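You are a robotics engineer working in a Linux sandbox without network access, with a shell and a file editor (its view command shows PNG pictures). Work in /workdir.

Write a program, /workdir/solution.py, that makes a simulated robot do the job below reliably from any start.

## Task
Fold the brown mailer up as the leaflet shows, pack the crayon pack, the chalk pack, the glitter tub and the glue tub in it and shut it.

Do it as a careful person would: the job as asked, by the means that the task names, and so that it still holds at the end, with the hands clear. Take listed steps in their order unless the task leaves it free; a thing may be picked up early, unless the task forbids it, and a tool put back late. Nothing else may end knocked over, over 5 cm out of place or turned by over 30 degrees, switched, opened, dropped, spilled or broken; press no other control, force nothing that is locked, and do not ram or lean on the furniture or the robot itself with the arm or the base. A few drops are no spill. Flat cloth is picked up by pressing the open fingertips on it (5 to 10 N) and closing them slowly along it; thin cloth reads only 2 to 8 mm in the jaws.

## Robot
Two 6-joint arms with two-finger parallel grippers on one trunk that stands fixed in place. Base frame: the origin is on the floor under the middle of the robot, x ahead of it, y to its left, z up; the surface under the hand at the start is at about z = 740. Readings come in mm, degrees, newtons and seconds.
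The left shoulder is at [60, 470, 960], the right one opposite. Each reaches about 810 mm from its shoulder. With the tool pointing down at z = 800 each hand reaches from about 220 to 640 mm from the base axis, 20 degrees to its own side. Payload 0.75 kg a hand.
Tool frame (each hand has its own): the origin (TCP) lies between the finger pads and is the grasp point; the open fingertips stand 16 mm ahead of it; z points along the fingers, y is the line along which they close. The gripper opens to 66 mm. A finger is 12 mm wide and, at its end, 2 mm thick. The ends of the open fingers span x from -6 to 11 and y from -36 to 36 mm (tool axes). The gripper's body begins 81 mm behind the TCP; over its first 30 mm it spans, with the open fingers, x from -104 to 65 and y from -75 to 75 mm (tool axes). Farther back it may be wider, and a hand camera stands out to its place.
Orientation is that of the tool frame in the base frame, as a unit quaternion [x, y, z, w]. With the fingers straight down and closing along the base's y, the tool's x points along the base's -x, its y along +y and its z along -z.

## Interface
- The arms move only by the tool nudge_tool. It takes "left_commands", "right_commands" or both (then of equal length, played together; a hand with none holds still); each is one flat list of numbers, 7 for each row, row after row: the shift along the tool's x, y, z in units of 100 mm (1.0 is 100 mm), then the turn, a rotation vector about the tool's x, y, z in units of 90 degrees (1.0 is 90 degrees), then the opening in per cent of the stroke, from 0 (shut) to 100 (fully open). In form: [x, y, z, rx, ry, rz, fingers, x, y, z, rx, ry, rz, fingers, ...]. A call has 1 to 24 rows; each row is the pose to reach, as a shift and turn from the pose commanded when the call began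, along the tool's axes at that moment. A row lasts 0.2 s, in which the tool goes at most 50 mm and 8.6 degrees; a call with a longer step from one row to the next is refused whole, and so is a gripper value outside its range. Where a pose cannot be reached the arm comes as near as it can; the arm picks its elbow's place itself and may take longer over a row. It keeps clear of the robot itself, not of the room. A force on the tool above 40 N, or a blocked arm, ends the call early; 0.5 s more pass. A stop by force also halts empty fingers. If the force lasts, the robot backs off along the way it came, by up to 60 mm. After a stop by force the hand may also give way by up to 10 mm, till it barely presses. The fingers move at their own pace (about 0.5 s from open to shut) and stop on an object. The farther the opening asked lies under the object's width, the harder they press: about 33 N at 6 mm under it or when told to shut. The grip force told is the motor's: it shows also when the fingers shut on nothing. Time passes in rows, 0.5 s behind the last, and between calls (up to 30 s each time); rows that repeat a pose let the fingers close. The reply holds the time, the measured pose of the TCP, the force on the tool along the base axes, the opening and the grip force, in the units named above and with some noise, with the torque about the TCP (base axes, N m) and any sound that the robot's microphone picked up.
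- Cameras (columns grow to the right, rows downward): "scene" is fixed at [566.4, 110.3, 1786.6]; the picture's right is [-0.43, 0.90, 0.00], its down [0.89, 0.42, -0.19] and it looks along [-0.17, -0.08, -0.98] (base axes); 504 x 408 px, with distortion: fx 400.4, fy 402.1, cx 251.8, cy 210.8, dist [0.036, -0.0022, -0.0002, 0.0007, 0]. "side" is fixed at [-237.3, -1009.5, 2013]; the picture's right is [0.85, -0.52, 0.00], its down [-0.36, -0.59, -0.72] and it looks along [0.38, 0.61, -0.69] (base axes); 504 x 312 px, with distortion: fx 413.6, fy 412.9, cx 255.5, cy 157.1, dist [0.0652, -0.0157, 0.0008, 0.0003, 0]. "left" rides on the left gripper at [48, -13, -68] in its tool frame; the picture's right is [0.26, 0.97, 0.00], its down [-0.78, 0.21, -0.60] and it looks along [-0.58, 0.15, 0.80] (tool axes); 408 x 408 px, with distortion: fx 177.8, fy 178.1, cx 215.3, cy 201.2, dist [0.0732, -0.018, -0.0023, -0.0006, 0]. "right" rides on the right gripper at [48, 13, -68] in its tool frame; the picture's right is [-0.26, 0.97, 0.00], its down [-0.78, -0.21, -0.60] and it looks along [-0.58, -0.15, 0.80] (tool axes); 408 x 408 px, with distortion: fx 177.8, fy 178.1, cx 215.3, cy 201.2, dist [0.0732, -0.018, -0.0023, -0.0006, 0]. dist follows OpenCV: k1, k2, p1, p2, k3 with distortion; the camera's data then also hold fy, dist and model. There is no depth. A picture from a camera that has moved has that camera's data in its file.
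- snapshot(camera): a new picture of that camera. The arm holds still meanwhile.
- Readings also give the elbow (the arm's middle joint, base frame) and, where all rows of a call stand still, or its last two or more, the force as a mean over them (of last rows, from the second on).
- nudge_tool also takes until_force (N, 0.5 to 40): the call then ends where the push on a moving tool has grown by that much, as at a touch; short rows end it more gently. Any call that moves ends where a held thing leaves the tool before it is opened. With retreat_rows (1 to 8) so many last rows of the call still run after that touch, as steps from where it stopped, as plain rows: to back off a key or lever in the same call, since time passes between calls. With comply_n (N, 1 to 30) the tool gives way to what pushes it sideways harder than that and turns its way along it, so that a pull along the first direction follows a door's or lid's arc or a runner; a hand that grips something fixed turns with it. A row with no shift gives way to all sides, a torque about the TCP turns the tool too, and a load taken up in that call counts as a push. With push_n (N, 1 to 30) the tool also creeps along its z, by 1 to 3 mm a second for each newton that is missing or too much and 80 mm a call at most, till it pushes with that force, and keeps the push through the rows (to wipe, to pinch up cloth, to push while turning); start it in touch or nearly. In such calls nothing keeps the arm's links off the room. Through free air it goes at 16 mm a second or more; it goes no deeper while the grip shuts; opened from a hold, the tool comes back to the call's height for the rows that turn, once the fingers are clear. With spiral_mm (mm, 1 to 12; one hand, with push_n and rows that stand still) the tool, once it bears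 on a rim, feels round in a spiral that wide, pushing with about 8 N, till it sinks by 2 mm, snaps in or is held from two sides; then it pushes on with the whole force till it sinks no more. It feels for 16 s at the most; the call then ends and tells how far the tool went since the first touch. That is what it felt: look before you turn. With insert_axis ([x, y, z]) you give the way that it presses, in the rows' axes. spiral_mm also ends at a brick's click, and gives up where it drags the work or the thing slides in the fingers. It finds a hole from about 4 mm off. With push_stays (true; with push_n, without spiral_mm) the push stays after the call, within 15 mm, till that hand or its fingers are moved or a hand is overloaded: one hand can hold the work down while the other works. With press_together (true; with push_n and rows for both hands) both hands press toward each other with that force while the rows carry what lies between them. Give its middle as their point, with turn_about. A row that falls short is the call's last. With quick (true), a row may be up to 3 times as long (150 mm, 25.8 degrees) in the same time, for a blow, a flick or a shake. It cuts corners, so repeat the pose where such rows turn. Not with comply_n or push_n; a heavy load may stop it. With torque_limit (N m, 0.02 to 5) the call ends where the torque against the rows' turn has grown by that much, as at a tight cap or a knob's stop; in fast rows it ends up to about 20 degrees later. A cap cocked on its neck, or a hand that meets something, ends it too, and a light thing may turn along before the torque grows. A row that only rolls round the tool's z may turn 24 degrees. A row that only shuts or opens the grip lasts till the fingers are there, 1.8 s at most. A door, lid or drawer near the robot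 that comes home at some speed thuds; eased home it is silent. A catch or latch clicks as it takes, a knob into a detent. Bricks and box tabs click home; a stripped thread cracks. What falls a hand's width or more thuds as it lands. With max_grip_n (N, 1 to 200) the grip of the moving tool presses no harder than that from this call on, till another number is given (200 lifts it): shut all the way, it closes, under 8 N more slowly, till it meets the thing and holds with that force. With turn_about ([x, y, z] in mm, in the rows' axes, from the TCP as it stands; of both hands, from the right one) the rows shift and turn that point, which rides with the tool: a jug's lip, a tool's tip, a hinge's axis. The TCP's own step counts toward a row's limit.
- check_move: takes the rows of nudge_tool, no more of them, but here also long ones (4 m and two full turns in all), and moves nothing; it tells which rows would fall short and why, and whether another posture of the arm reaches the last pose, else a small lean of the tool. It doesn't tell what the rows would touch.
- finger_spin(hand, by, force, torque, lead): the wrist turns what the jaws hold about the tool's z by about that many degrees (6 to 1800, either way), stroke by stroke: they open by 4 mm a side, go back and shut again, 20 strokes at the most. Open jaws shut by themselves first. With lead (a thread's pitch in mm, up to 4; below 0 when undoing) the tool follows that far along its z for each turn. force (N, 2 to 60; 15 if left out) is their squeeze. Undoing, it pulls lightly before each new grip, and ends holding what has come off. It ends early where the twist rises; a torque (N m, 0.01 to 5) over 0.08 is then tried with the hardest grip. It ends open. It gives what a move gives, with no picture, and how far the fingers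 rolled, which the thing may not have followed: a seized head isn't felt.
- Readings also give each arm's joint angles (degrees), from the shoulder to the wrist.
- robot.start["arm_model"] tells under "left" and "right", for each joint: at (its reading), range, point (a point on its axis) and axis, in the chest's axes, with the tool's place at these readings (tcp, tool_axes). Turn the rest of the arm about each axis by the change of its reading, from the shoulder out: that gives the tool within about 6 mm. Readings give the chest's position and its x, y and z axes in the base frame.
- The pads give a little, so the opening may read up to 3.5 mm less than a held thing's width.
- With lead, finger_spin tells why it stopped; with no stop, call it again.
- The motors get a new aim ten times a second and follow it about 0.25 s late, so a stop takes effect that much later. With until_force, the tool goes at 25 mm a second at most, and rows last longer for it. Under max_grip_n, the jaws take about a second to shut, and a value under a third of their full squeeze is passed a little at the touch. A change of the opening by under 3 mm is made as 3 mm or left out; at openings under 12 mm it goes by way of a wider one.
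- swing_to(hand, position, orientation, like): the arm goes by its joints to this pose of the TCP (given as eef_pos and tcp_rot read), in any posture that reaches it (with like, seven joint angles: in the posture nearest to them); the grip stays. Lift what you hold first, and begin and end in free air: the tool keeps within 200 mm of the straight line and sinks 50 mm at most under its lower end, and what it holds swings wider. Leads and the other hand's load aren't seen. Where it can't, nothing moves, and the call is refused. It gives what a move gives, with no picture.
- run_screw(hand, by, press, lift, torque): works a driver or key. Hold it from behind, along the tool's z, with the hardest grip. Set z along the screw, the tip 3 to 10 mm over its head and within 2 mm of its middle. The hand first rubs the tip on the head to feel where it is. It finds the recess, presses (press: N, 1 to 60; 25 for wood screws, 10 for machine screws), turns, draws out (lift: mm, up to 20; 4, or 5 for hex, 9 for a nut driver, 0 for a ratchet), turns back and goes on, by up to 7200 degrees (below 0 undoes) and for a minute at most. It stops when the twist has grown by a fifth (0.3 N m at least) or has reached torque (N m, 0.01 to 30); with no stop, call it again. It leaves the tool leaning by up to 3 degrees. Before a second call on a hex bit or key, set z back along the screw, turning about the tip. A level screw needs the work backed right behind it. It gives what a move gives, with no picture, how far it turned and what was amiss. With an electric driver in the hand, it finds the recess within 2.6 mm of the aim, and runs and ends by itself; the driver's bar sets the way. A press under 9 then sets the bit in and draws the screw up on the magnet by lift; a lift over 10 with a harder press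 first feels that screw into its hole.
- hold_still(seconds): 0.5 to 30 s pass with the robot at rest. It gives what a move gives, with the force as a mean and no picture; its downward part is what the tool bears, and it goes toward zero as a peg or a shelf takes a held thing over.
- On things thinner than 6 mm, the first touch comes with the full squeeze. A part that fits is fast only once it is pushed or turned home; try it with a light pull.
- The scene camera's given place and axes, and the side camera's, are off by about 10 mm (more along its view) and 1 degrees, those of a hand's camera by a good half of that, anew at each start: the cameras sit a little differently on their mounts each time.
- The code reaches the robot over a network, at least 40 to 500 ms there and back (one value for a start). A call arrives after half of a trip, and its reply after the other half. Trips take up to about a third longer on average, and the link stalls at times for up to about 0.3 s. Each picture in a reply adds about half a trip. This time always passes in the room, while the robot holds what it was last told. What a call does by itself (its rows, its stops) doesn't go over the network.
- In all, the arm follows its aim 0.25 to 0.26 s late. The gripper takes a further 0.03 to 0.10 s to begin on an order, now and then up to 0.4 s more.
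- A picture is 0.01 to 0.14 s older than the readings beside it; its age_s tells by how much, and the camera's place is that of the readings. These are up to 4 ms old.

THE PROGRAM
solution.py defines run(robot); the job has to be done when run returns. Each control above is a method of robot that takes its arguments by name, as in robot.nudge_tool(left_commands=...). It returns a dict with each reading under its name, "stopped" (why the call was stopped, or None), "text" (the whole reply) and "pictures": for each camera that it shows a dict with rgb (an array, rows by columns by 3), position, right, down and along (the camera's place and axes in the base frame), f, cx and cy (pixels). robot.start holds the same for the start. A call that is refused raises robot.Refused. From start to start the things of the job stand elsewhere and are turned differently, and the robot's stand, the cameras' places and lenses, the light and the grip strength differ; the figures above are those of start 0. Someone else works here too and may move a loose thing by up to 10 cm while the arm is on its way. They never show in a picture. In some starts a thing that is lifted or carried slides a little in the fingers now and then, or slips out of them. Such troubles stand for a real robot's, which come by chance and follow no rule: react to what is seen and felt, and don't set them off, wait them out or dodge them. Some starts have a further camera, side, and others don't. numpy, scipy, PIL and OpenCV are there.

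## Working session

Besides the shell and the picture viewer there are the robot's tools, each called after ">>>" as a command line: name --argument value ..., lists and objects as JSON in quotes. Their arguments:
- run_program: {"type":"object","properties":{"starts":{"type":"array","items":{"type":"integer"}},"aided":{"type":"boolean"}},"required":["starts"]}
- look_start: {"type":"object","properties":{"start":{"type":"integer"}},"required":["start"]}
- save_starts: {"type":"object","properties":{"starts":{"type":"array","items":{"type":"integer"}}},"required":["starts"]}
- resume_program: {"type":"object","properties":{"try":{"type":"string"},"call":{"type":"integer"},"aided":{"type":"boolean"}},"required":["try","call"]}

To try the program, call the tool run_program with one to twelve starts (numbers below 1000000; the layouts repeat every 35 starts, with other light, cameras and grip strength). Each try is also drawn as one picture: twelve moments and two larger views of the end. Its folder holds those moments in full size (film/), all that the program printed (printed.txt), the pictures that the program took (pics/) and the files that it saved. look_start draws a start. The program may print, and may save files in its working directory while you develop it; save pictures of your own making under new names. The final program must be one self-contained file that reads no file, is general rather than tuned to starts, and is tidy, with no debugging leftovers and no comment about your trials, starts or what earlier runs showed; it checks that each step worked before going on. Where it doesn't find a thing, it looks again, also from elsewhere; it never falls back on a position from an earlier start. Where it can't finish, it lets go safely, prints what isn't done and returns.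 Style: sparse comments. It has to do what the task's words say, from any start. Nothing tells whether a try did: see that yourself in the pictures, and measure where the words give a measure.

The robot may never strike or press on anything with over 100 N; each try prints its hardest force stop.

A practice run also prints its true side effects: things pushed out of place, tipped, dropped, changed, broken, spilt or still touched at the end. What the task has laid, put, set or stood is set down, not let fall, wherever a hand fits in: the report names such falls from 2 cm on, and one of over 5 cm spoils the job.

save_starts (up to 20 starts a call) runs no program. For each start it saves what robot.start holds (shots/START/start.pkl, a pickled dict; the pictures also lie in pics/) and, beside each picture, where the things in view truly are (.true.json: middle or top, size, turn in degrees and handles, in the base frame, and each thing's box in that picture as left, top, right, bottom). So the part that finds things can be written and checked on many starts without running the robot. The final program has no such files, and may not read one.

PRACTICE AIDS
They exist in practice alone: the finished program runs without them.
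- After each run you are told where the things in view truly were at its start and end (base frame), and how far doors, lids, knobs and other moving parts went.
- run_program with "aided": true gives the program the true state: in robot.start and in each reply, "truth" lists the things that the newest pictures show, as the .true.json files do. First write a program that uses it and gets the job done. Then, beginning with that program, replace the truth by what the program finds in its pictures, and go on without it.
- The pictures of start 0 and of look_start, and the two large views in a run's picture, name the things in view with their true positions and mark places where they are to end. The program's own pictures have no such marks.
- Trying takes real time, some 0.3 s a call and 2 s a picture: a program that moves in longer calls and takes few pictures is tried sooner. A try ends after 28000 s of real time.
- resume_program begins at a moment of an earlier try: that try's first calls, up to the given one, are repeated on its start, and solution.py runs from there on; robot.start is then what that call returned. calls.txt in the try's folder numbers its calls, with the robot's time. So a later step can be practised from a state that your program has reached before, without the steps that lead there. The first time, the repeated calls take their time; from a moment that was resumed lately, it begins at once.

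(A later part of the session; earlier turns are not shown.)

```bash
cd /workdir; ls; wc -l src/*.py; cat exp.py; cat t.py
```

```text
dq.py
exp.py
geo.py
lay.py
lay2.py
lib0.py
mk.sh
mont.py
old
ov.py
pics
rect.py
runs
shots
solution.py
src
start0
t.py
t1.py
t2.py
tmp
view.py
  354 src/core.py
  125 src/dev.py
  362 src/prim.py
  351 src/see.py
  100 src/task.py
 1292 total
def experiment(job, tag):
    L, R = job.arms
    job.anchor(L)
    steps = ['rolled', 'at S3', 'A raised']
    todo = lambda name: steps.index(tag) < steps.index(name)
    if todo('at S3'):
        sync(job, 'scene'); seat(job, L, 1)
        unpin(job, R); job.anchor(R); job.park(R, height=0)
        sync(job, 'left', 'scene', tag='seated')
        tow(job, L, 400, 215, -88); job.box = job.box
        sync(job, 'left', 'scene', tag='turned')
        tow(job, L, 400, 150, -88)
        sync(job, 'left', 'scene', tag='moved'); ckpt(job, 'at S3')
    if todo('A raised'):
        job.aside(L); hold_side(job, R, 1)
        for end in (-1, 1):
            fold_ear(job, L, -1, end)
        sync(job, 'left', 'scene', tag='ears')
        raise_side(job, L, -1)
        sync(job, 'left', 'scene', tag='raised'); ckpt(job, 'A raised')
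    roll_side(job, L, -1, 2)
    sync(job, 'left', 'scene', tag='rolled')
    seat(job, L, -1)
    sync(job, 'left', 'scene', tag='seated'); ckpt(job, 'A seated')
exec(open('geo.py').read())
def ear_poses(m, side, end, sw, tl, roll, r, h, most=165):
    up, inward = UP, -end*m.v
    way = lambda a: side*m.u*cos(a) + inward*sin(a)
    out=[]
    for a in np.linspace(0,most,9):
        t=a/most; s=np.interp(t,(0,1),sw); k=np.interp(t,(0,1),tl)
        back=(side*m.u*cos(s)+inward*sin(s))*cos(k)+UP*sin(k); across=-side*m.u*sin(s)+inward*cos(s)
        axes=tool_axes(-back,across)@spin([0,0,roll])
        out.append((a,put(fingertip(),m(100*side,61.5*end,1.5)+r*way(a)+h*up-8*way(a+90),axes)))
    return out
for yaw in (-88,):
  box=mk(400,150,yaw,front=89,back=89,lid=8,tuck=12,outerp=90,topp=90,innerp=90,front_earp=90,back_earp=90,innerm=16)
  for end in (1,-1):
    res=[]
    n='back ear' if end>0 else 'front ear'
    for sw in product((0,20),(30,60,90)):
      for tl in product((40,60,85) if end<0 else (38,48),(45,58,70,85)):
        for roll in (0,90,180,270):
          P=ear_poses(box,-1,end,sw,tl,roll,38,36)
          room=L.room([p for a,p in P])
          if room<8: continue
          body=min(box.bent({(n,-1):a}).distance(p+BODY@ax.T) for a,(p,ax) in P)
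          if body<8: continue
          fing=min(box.bent({(n,-1):a}).distance(hand_points([p],0)[len(BODY):]) for a,p in P)
          res.append((round(min(room,body,20)+min(fing,2)*2,1),round(room),round(body),round(fing,1),sw,tl,roll))
    for r in sorted(res)[::-1][:9]: print(yaw,end,r)
```

```bash
cd /workdir; cat src/core.py; cat geo.py; cat src/dev.py
```

```text
"""Fold a roll-end mailer, pack four things from the tray into it and shut it.

Lengths are in mm and angles in degrees. The mailer's frame has u to its right,
v from its front wall toward the lid and w up.
"""
import re
from itertools import product

import cv2
import numpy as np
from scipy.ndimage import map_coordinates
from scipy.spatial.transform import Rotation

TABLE = 740.0
OPEN = 66.0
UP = np.array([0.0, 0.0, 1.0])
DOWN = np.diag([-1.0, 1.0, -1.0])
UPPER_ARM, FOREARM, HAND = 305.9, 300.0, 199.7
JOINT_LOW = np.array([-170, -100, 8, -170, 6, -171])
JOINT_HIGH = np.array([170, 68.5, 174, 170, 124, 171])
FRICTION_LAG = np.array([0.1, 0.62, 0.4, 0.1, 0.1, 0.1])
JOINT_STIFFNESS = np.array([69, 265, 260, 60, 115, 60.0])
NO_LOAD = np.zeros(3)


def block(*spans):
    steps = [np.linspace(a, b, int((b - a) / 24) + 2) for a, b in spans]
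    return np.stack(np.meshgrid(*steps), -1).reshape(-1, 3)


BODY = np.vstack([block((-28, 28), (-75, 75), (-110, -78)), block((28, 68), (-25, 25), (-95, -68)),
                  block((-125, -28), (-22, 22), (-150, -97)), block((-35, 35), (-30, 30), (-230, -110))])
FINGER = np.array([(x, y, 16 - h) for h in range(0, 75, 12) for x in (-0.7 - 0.365 * h, 9.3 + 0.2 * h)
                   for y in (0.1 * h, np.interp(h, (0, 36, 56, 76), (2.3, 18, 25, 28)))])


class Failed(Exception):
    pass


# ---------------------------------------------------------------- geometry

def unit(v):
    v = np.asarray(v, float)
    return v / np.linalg.norm(v)


def sin(a):
    return np.sin(np.radians(a))


def cos(a):
    return np.cos(np.radians(a))


def heading(v):
    return np.degrees(np.arctan2(v[1], v[0]))


def wrap(a, period=360):
    return (a + period / 2) % period - period / 2


def spin(vector):
    return cv2.Rodrigues(np.radians(np.asarray(vector, float)))[0]


def rot(axis, angle):
    return spin(unit(axis) * angle)


def turn_between(a, b):
    return Rotation.from_matrix(b @ a.T).as_rotvec(degrees=True)


def tool_axes(along, closing):
    z = unit(along)
    x = unit(np.cross(closing, z))
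    return np.column_stack([x, np.cross(z, x), z])


def fingertip(side=0, width=0.0):
    """The end of one finger's pad (side +-1), or the point between both, in the tool frame."""
    return np.array([4.3, side * width / 2, 16.0])


def hand_points(poses, width):
    finger = FINGER + [0, width / 2, 0]
    points = np.vstack([BODY, finger, finger * [1, -1, 1]])
    return np.vstack([p + points @ axes.T for p, axes, *_ in poses])


def put(local, point, axes):
    """The tool pose that brings a point of the tool frame to a point of the room."""
    return np.asarray(point, float) - axes @ local, axes


# ---------------------------------------------------------------- arms

class Arm:
    """One arm. Poses are true ones: the calibration and the joints' lag are allowed for here."""

    def __init__(self, name, reply):
        self.name = name
        self.sign = -1 if name == "left" else 1
        self.shoulder = np.array([60.0, -470.0 * self.sign, 960.0])
        self.cal = np.zeros(12)
        self.mount = np.zeros(6)
        self.lag = np.column_stack([FRICTION_LAG, np.zeros(6)])
        self.lag_cov = np.array([np.diag([0.25 * b, 0.3]) ** 2 for b in FRICTION_LAG])
        self.drag = np.zeros(6)
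        self.opening = OPEN
        self.read(reply)
        self.restart()

    def read(self, reply):
        get = lambda key: np.array(reply[f"{self.name}_{key}"], float)
        self.q = get("joint angles")[[0, 1, 3, 4, 5, 6]]
        self.reading = get("eef_pos"), Rotation.from_quat(get("tcp_rot")).as_matrix()
        self.force = get("wrist_force")
        self.width = float(get("grip_width"))
        self.squeeze = float(get("grip_force"))

    def restart(self):
        self.sent, self.aim, self.load = self.reading, self.pose, NO_LOAD
        self.drag[:] = 0
        self.lag[:, 1] = 0
        self.lag_cov[:, 1, 1] += 0.25

    @property
    def pose(self):
        return self.correct(self.q, *self.reading, self.cal)

    def tip(self, side=0):
        p, axes = self.pose
        return p + axes @ fingertip(side, self.width)

    def forward(self, q):
        out = np.array([cos(q[0]), self.sign * sin(q[0]), 0])
        upper = out * sin(q[1] + 11.3) + UP * cos(q[1] + 11.3)
        fore = out * sin(q[1] + q[2]) + UP * cos(q[1] + q[2])
        pitch = spin(self.sign * fore * q[3]) @ [-out[1], out[0], 0]
        z = spin(pitch * q[4]) @ fore
        y = spin(self.sign * z * q[5]) @ pitch
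        return self.shoulder + UPPER_ARM * upper + FOREARM * fore + HAND * z, tool_axes(z, y)

    def inverse(self, p, axes):
        z = axes[:, 2]
        d = p - HAND * z - self.shoulder
        span = np.linalg.norm(d)
        if not 60 < span < 603:
            return None
        corner = lambda a, b: np.degrees(np.arccos((a * a + span * span - b * b) / (2 * a * span)))
        swept = lambda a, b, about: np.degrees(np.arctan2(np.cross(a, b) @ about, a @ b))
        out = unit([d[0], d[1], 0])
        slope = np.degrees(np.arccos(d[2] / span))
        upper, lower = slope - corner(UPPER_ARM, FOREARM) - 11.3, slope + corner(FOREARM, UPPER_ARM)
        fore = out * sin(lower) + UP * cos(lower)
        pitch = unit(np.cross(fore, z))
        return np.array([self.sign * heading(d), upper, lower - upper,
                         swept(np.cross(UP, out), pitch, self.sign * fore), swept(fore, z, pitch),
                         swept(pitch, axes[:, 1], self.sign * z)])

    def correct(self, q, p, axes, cal):
        """Where a frame on the hand truly is, given where the motors read it."""
        (p0, a0), (p1, a1), base = self.forward(q), self.forward(q + cal[:6]), spin(cal[9:])
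        change = a1 @ a0.T
        return self.shoulder + cal[6:9] + base @ (p1 + change @ (p - p0) - self.shoulder), base @ change @ axes

    def solve(self, p, axes, margin=0):
        base = spin(-self.cal[9:])
        q = self.inverse(self.shoulder + base @ (p - self.shoulder - self.cal[6:9]), base @ axes)
        if q is None:
            return None
        q -= self.cal[:6]
        return q if np.all((q > JOINT_LOW + margin) & (q < JOINT_HIGH - margin)) else None

    def room(self, poses):
        """How far the worst of these poses is from a joint's limit or the robot's plate; below 0 it won't do."""
        worst = np.inf
        for p, axes, *_ in poses:
            q = self.solve(p, axes)
            if q is None:
                return -1
            body = p + BODY @ axes.T
            plate = np.maximum(body[:, 0] - 186, body[:, 2] - 842).min()
            worst = min(worst, (q - JOINT_LOW).min(), (JOINT_HIGH - q).min(), plate)
        return worst

    def loaded(self, p, axes, load, margin=-1.5):
        """The joints' aim that holds a pose while the fingertips push with a force."""
        q = self.solve(p, axes, margin)
        if q is None or not load.any():
            return q
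        tips = np.array([a + b @ fingertip() for a, b in map(self.forward, q + np.vstack([np.zeros(6), 0.01 * np.eye(6)]))])
        levers = (tips[1:] - tips[0]) / 1000 / np.radians(0.01)
        return q + np.degrees(levers @ load / JOINT_STIFFNESS)

    def commands(self, rows):
        """The poses to command, each led by the joints' friction lag, so that the hand follows the rows."""
        last, drag, out = self.loaded(*self.aim, self.load, -5), self.drag, []
        for p, axes, opening, load in rows:
            q = self.loaded(p, axes, load)
            if q is None:
                raise Failed(f"the {self.name} hand cannot reach {np.round(p)}")
            if last is not None:
                drag = np.clip(drag + (q - last) / 0.15, -1, 1)
            last = q
            out.append((*self.forward(q + self.lag[:, 0] * drag - self.lag[:, 1]), opening, drag))
        return out

    def learn_lag(self, travel):
        sent, reached = self.inverse(*self.sent), self.inverse(*self.reading)
        if sent is None or reached is None or np.abs(reached - sent).max() > 3:
            return
        for j, error in enumerate(reached - sent):
            cov, h = self.lag_cov[j], np.array([-self.drag[j], 1.0])
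            cov[1, 1] += (0.05 + min(0.3, 0.0015 * travel)) ** 2
            gain = cov @ h / (h @ cov @ h + 0.1 ** 2)
            self.lag[j] += gain * (error - h @ self.lag[j])
            cov -= np.outer(gain, h @ cov)

    def polar(self, p, axes):
        d = p - HAND * axes[:, 2] - self.shoulder
        local = rot(UP, -heading(d)) @ axes
        across = np.cross(-UP, local[:, 2])
        size = max(np.linalg.norm(across), 1e-9)
        lean = across / size * np.degrees(np.arctan2(size, -local[2, 2]))
        twist = heading((spin(-lean) @ local @ DOWN)[:, 0])
        return np.array([heading(d), np.hypot(d[0], d[1]), p[2], lean[0], lean[1], twist])

    def unpolar(self, c):
        axes = rot(UP, c[0]) @ spin([c[3], c[4], 0]) @ rot(UP, c[5]) @ DOWN
        rise, radius = c[2] - HAND * axes[2, 2] - self.shoulder[2], c[1]
        while True:
            p = self.shoulder + rot(UP, c[0]) @ [radius, 0, rise] + HAND * axes[:, 2]
            if radius < c[1] - 60 or self.solve(p, axes) is not None:
                return p, axes
            radius -= 3

    def route(self, goal, height=0, opening=None, start=None):
        """Waypoints up to a height, round the shoulder and down to the goal."""
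        start, end = self.polar(*(start or self.aim)), self.polar(*goal[:2])
        above = [np.r_[c[:2], max(c[2], height), c[3:]] for c in (start, end)]
        way = []
        for a, b in ((start, above[0]), above, (above[1], end)):
            shift = np.linalg.norm(self.unpolar(b)[0] - self.unpolar(a)[0])
            swing = abs(b[0] + b[5] - a[0] - a[5]) + np.linalg.norm(b[3:5] - a[3:5])
            n = int(np.ceil(max(shift / 36, swing / 7) - 0.01))
            way += [(*self.unpolar(a + (b - a) * i / n), opening, NO_LOAD) for i in range(1, n + 1)]
        return way[:-1] + [(*goal[:2], opening, NO_LOAD)]


def subdivide(start, way, step, turn):
    """Rows along waypoints (position, axes[, opening[, load]]); what is left out or None stays as it was."""
    p, axes, opening, load = start
    rows = []
    for waypoint in way:
        p1, axes1, opening1, load1 = (*waypoint, None, None)[:4]
        opening, load1 = opening if opening1 is None else opening1, load if load1 is None else load1
        swing = turn_between(axes, axes1)
        n = max(1, int(np.ceil(max(np.linalg.norm(p1 - p) / step, np.linalg.norm(swing) / turn,
                                   np.linalg.norm(load1 - load) / 5))))
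        rows += [(p + (p1 - p) * t, spin(swing * t) @ axes, opening, load + (load1 - load) * t)
                 for t in np.arange(1, n + 1) / n]
        p, axes, load = p1, axes1, load1
    return rows


class Rig:
    def __init__(self, robot):
        self.robot = robot
        self.left, self.right = Arm("left", robot.start), Arm("right", robot.start)
        self.arms = self.left, self.right

    def nudge(self, **arguments):
        reply = self.robot.nudge_tool(**arguments)
        for arm in self.arms:
            arm.read(reply)
        return reply

    def anchor(self, arm):
        """Nudges are relative to the last command: make that a known pose again. Needs free air."""
        p, axes = arm.sent
        q = arm.q
        reply = self.robot.swing_to(hand=arm.name, position=p.tolist(), like=[*q[:2], 0.0, *q[2:]],
                                    orientation=Rotation.from_matrix(axes).as_quat().tolist())
        arm.read(reply)

    def snapshot(self, camera):
        return self.robot.snapshot(camera=camera)["pictures"][camera]

    def move(self, ways, step=42, turn=8, hold=1, free=False, loose=True, **options):
        """Play waypoints for one arm or both. Returns False on a force stop."""
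        rows = {arm: subdivide((*arm.aim, arm.opening, arm.load), way, step, turn) for arm, way in ways.items()}
        orders = {arm: self.within_limits(arm, rows[arm]) for arm in rows}
        count = max(map(len, orders.values())) + hold
        for order in orders.values():
            order += order[-1:] * (count - len(order))
        origin = {arm: arm.aim[0] for arm in rows}
        first = 0
        while first < count:
            size = int(np.ceil((count - first) / np.ceil((count - first) / 24)))
            batch = {arm: order[first:first + size] for arm, order in orders.items()}
            reply = self.nudge(**{f"{arm.name}_commands": self.encode(arm, batch[arm]) for arm in batch}, **options)
            for arm, order in batch.items():
                arm.sent, arm.opening, arm.drag, arm.aim, arm.load = order[-1][:2], *order[-1][2:]
            slip = re.search(r"row (\d+).*left the tool", reply["stopped"] or "")
            if slip and loose:
                size = int(slip[1])
                for arm in batch:
                    arm.sent = arm.reading
            elif reply["stopped"] or "approached as far as" in reply["text"]:
                for arm in batch:
                    arm.restart()
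                return False
            first += size
        if free:
            for arm in rows:
                arm.learn_lag(np.linalg.norm(arm.aim[0] - origin[arm]))
        return True

    @staticmethod
    def within_limits(arm, rows):
        last, out = (*arm.sent, arm.opening, NO_LOAD), []
        for row, (p, axes, opening, drag) in zip(rows, arm.commands(rows)):
            out += [(*piece[:3], drag, row[:2], row[3]) for piece in subdivide(last, [(p, axes, opening)], 49, 8.5)]
            last = p, axes, opening, NO_LOAD
        return out

    @staticmethod
    def encode(arm, order):
        p0, axes0 = arm.sent
        return [float(x) for p, axes, opening, *_ in order
                for x in (*axes0.T @ (p - p0) / 100, *axes0.T @ turn_between(axes0, axes) / 90, 100 * opening / OPEN)]

    def travel(self, goals, height=0, opening=None):
        ways = {arm: arm.route(goal, height, opening) for arm, goal in goals.items()}
        if not self.move(ways, hold=3, free=True):
            raise Failed("a hand was stopped on its way")

    def settle(self, arm, tolerance=0.8, tries=3):
        goal = arm.aim
        for _ in range(tries):
            if np.linalg.norm(arm.pose[0] - goal[0]) < tolerance:
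                break
            arm.aim = arm.pose
            self.move({arm: [goal]}, hold=2, free=True)

    def shift(self, arm, by, opening=None, **options):
        return self.move({arm: [(arm.aim[0] + by, arm.aim[1], opening)]}, **options)

    def grip(self, arm, opening, rows=4, **options):
        return self.move({arm: [(*arm.aim, opening)]}, hold=rows, **options)
# dev: collision + station search.  exec(open('geo.py').read())
import pickle
exec(open('/workdir/solution.py').read())
S0=pickle.load(open('/workdir/shots/0/start.pkl','rb'))
L=Arm('left',S0); R=Arm('right',S0)
def _box(x0,x1,y0,y1,z0,z1,d=7):
    g=np.stack(np.meshgrid(*[np.linspace(a,b,max(2,int(abs(b-a)/d)+1)) for a,b in ((x0,x1),(y0,y1),(z0,z1))],indexing='ij'),-1)
    m=np.ones(g.shape[:3],bool); m[1:-1,1:-1,1:-1]=False
    return g[m]
PARTS=dict(rail=_box(-28,28,-75,75,-110,-78),body=_box(-35,35,-30,30,-230,-110),d405=np.vstack([_box(-125,-60,-22,22,-150,-97),_box(-104,-28,-15,15,-125,-97)]),cam=_box(28,68,-25,25,-95,-68))
def finger(side,w,h0=0):
    P=[]
    for h in np.arange(h0,95,4.):
        hh=min(h,74); yi=0.1*hh; yo=np.interp(h,(0,36,56,76),(2.3,18,25,28))
        P.append(_box(-0.7-0.365*hh,9.3+0.2*hh,side*(w/2+yi),side*(w/2+yo),16-h,16-h,5))
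    return np.vstack(P)
def card_dist(box,P):
    out={}
    for name,axes,origin,(corner,_,normal,_) in zip(NAMES,*box.frames(),SIDES):
        l=(P-origin)@axes
        d=np.maximum((l[:,:2]@normal.T-(corner*normal).sum(1)).max(1),0)
        out[name]=(np.hypot(d,np.maximum(np.abs(l[:,2])-2.5,0))).min()
    return out
def clear(box,pose,h0=None,thr=12):
    p,axes,w=pose[0],pose[1],(pose[2] if len(pose)>2 else 66)
    parts=dict(PARTS)
    if h0 is not None: parts.update({'f+':finger(1,w,h0),'f-':finger(-1,w,h0)})
    s=[]
    for k,Q in parts.items():
        P=p+Q@axes.T
        if P[:,2].min()-TABLE<thr: s.append('%s/table %.0f'%(k,P[:,2].min()-TABLE))
        s+=['%s/%s %.0f'%(k,n if isinstance(n,str) else n[0]+'+-'[n[1]<0],d) for n,d in card_dist(box,P).items() if d<(thr if k[0]!='f' else 2)]
    return ', '.join(s)
def mk(x,y,yaw,**a):
    ang=dict.fromkeys(NAMES,0.)
    for k,v in a.items():
        k=k.replace('_',' ')
        if k in ang: ang[k]=v
        elif k[-1] in 'pm' and (k[:-1],1) in ang: ang[k[:-1],1 if k[-1]=='p' else -1]=v
        else: ang[k,1]=ang[k,-1]=v
    return Mailer(x,y,yaw,ang)
def stations(fn,xs=range(300,501,50),ys=(250,350,450),yaws=range(-180,180,20),arm=None):
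    print('      '+' '.join('%4d'%a for a in yaws))
    for y in ys:
        for x in xs:
            r=[(arm or L).room(fn(mk(x,y,a))) for a in yaws]
            print(x,y,' '.join('%4d'%v if v>=0 else '   .' for v in r))


# ================================================================ DEV
import pickle, glob, os, time, traceback
np.set_printoptions(precision=1, suppress=True, linewidth=170)
SHORT = lambda k: ''.join(w[0] for w in k[13:].split())


class Spy:
    def __init__(s, robot):
        s.robot, s.start, s.Refused, s.n, s.last = robot, robot.start, robot.Refused, 0, robot.start
        s.truth = {t['name']: t for t in robot.start.get('truth', [])}
        s.fresh = set(s.truth); s.log = []

    def __getattr__(s, name):
        def call(**kw):
            r = getattr(s.robot, name)(**kw)
            s.n += 1
            if 'left_eef_pos' in r: s.last = r
            if name == 'snapshot':
                s.truth.update({t['name']: t for t in r.get('truth', [])}); s.fresh |= {t['name'] for t in r.get('truth', [])}
            else: s.fresh = set()
            if r.get('stopped'): print('STOP', s.n, r['stopped'][:110])
            for line in r['text'].split('\n'):
                if not line.startswith(('clock', 'left_', 'right_', 'chest', 'left joints', 'right joints', 'taken', 'stopped in', 'stops so far', 'every row')):
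                    print('  TXT', s.n, line[:200])
            return r
        return call


def freeze(x):
    if isinstance(x, Mailer): return ('Mailer', x.x, x.y, x.yaw, x.angles, x.z)
    return x


def thaw(x):
    if isinstance(x, tuple) and len(x) and isinstance(x[0], str) and x[0] == 'Mailer': return Mailer(*x[1:])
    return x


def ckpt(job, tag):
    """Call right after a nudge (snapshots in between are fine)."""
    spy = job.robot
    job.nudge(left_commands=[0] * 6 + [float(job.left.opening * 100 / OPEN)])
    st = dict(job={k: freeze(v) for k, v in vars(job).items() if k not in ('robot', 'left', 'right', 'arms')},
              arms=[dict(vars(a)) for a in job.arms], n=spy.n, tag=tag, start=spy.start if spy.n0 == 0 else spy.first, truth=spy.truth)
    pickle.dump(st, open('ck_%09.2f_%d.pkl' % (spy.last['clock'], sum(spy.last['left_eef_pos'])), 'wb'))
    print('CKPT', tag, 'call', spy.n, 't %.0f' % spy.last['clock'])


def restore(robot):
    spy = Spy(robot); spy.n0 = 0
    job = Job(spy)
    if robot.start['clock'] < 1: return job, None
    near = lambda f: abs(float(os.path.basename(f).split('_')[1]) - robot.start['clock'])
    files = [f for f in sorted(glob.glob('/workdir/runs/*/ck_*.pkl'))[::-1] if near(f) < 3]
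    sts = [pickle.load(open(f, 'rb')) for f in files]
    gap = lambda st: sum(np.abs(d['reading'][0] - a.reading[0]).sum() for d, a in zip(st['arms'], job.arms))
    st = min(sts, key=gap)
    print('resumed', st['tag'], 'gap %.1f' % gap(st))
    vars(job).update({k: thaw(v) for k, v in st['job'].items()})
    for a, d in zip(job.arms, st['arms']):
        vars(a).update(d); a.read(robot.start)
        if 'load' not in d: a.opening *= 0.66
    spy.n = spy.n0 = st['n']; spy.first = spy.start = st['start']; spy.truth = {**st['truth'], **spy.truth}
    return job, st['tag']


def truth(job, *cams, tag=''):
    spy = job.robot
    for c in cams or ('scene',): job.look(getattr(job, c, None))
    if not spy.truth: return
    t = spy.truth['brown mailer']
    print(spy.n, tag, ' '.join(SHORT(k) + '=%.0f' % v['now'] for k, v in spy.truth.items() if k in spy.fresh and 'now' in v and abs(v['now']) > 0.5),
          '|', t['centre'], t['yaw'], t['tilt'])


def sync(job, *cams, tag=''):
    truth(job, *cams, tag=tag)
    T = job.robot.truth; t = T['brown mailer']
    angles = dict(job.box.angles)
    for k in NAMES[1:]:
        side, n = ('', k) if isinstance(k, str) else ('right ' if k[1] > 0 else 'left ', k[0])
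        full = 'brown mailer ' + side + {'front': 'front wall', 'back': 'back wall', 'tuck': 'tuck flap', 'outer': 'outer wall', 'top': 'wall top', 'inner': 'inner wall', 'wing': 'lid wing'}.get(n, n)
        if full in job.robot.fresh: angles[k] = T[full]['now']
    angles['floor'] = t['tilt']
    off = getattr(job, 'off', (2, 2, 0.3))
    job.box = Mailer(t['centre'][0] + off[0], t['centre'][1] + off[1], t['yaw'] + off[2], angles)


def show(job, arm, tag='', side=0):
    p, axes = arm.pose
    print(job.robot.n, tag, arm.name[0], 'tip', job.box.local(arm.tip(side)), 'err', (p - arm.aim[0]) @ job.box.axes, 'f', arm.force @ job.box.axes, 'w', arm.width)


LOG = []
_look = Job.look
def logged_look(job, arm=None):
    view = _look(job, arm)
    spy = job.robot
    LOG.append(dict(n=spy.n, cam=arm.name if arm else 'scene', picture=view.picture, pose=view.pose, box=freeze(job.box),
                    truth={k: spy.truth[k] for k in spy.fresh}, arms=[(a.pose, a.width) for a in job.arms]))
    return view
Job.look = logged_look


MOVES = []
_move = Rig.move
def logged_move(job, ways, **kw):
    ok = _move(job, ways, **kw)
    r = job.robot.last
    for a in ways:
        MOVES.append(dict(n=job.robot.n, arm=a.name, ok=ok, sent=a.sent, reading=a.reading, q=a.q, f=a.force, t=r[a.name + '_wrist_torque'], aim=a.aim, pose=a.pose))
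    if not ok: raise Failed('force stop')
    return ok
Rig.move = logged_move


def run(robot):
    job, tag = restore(robot)
    try:
        experiment(job, tag)
    except Exception:
        print(traceback.format_exc()[-900:])
    pickle.dump(LOG, open('log.pkl', 'wb')); pickle.dump(MOVES, open('moves.pkl', 'wb'))
```

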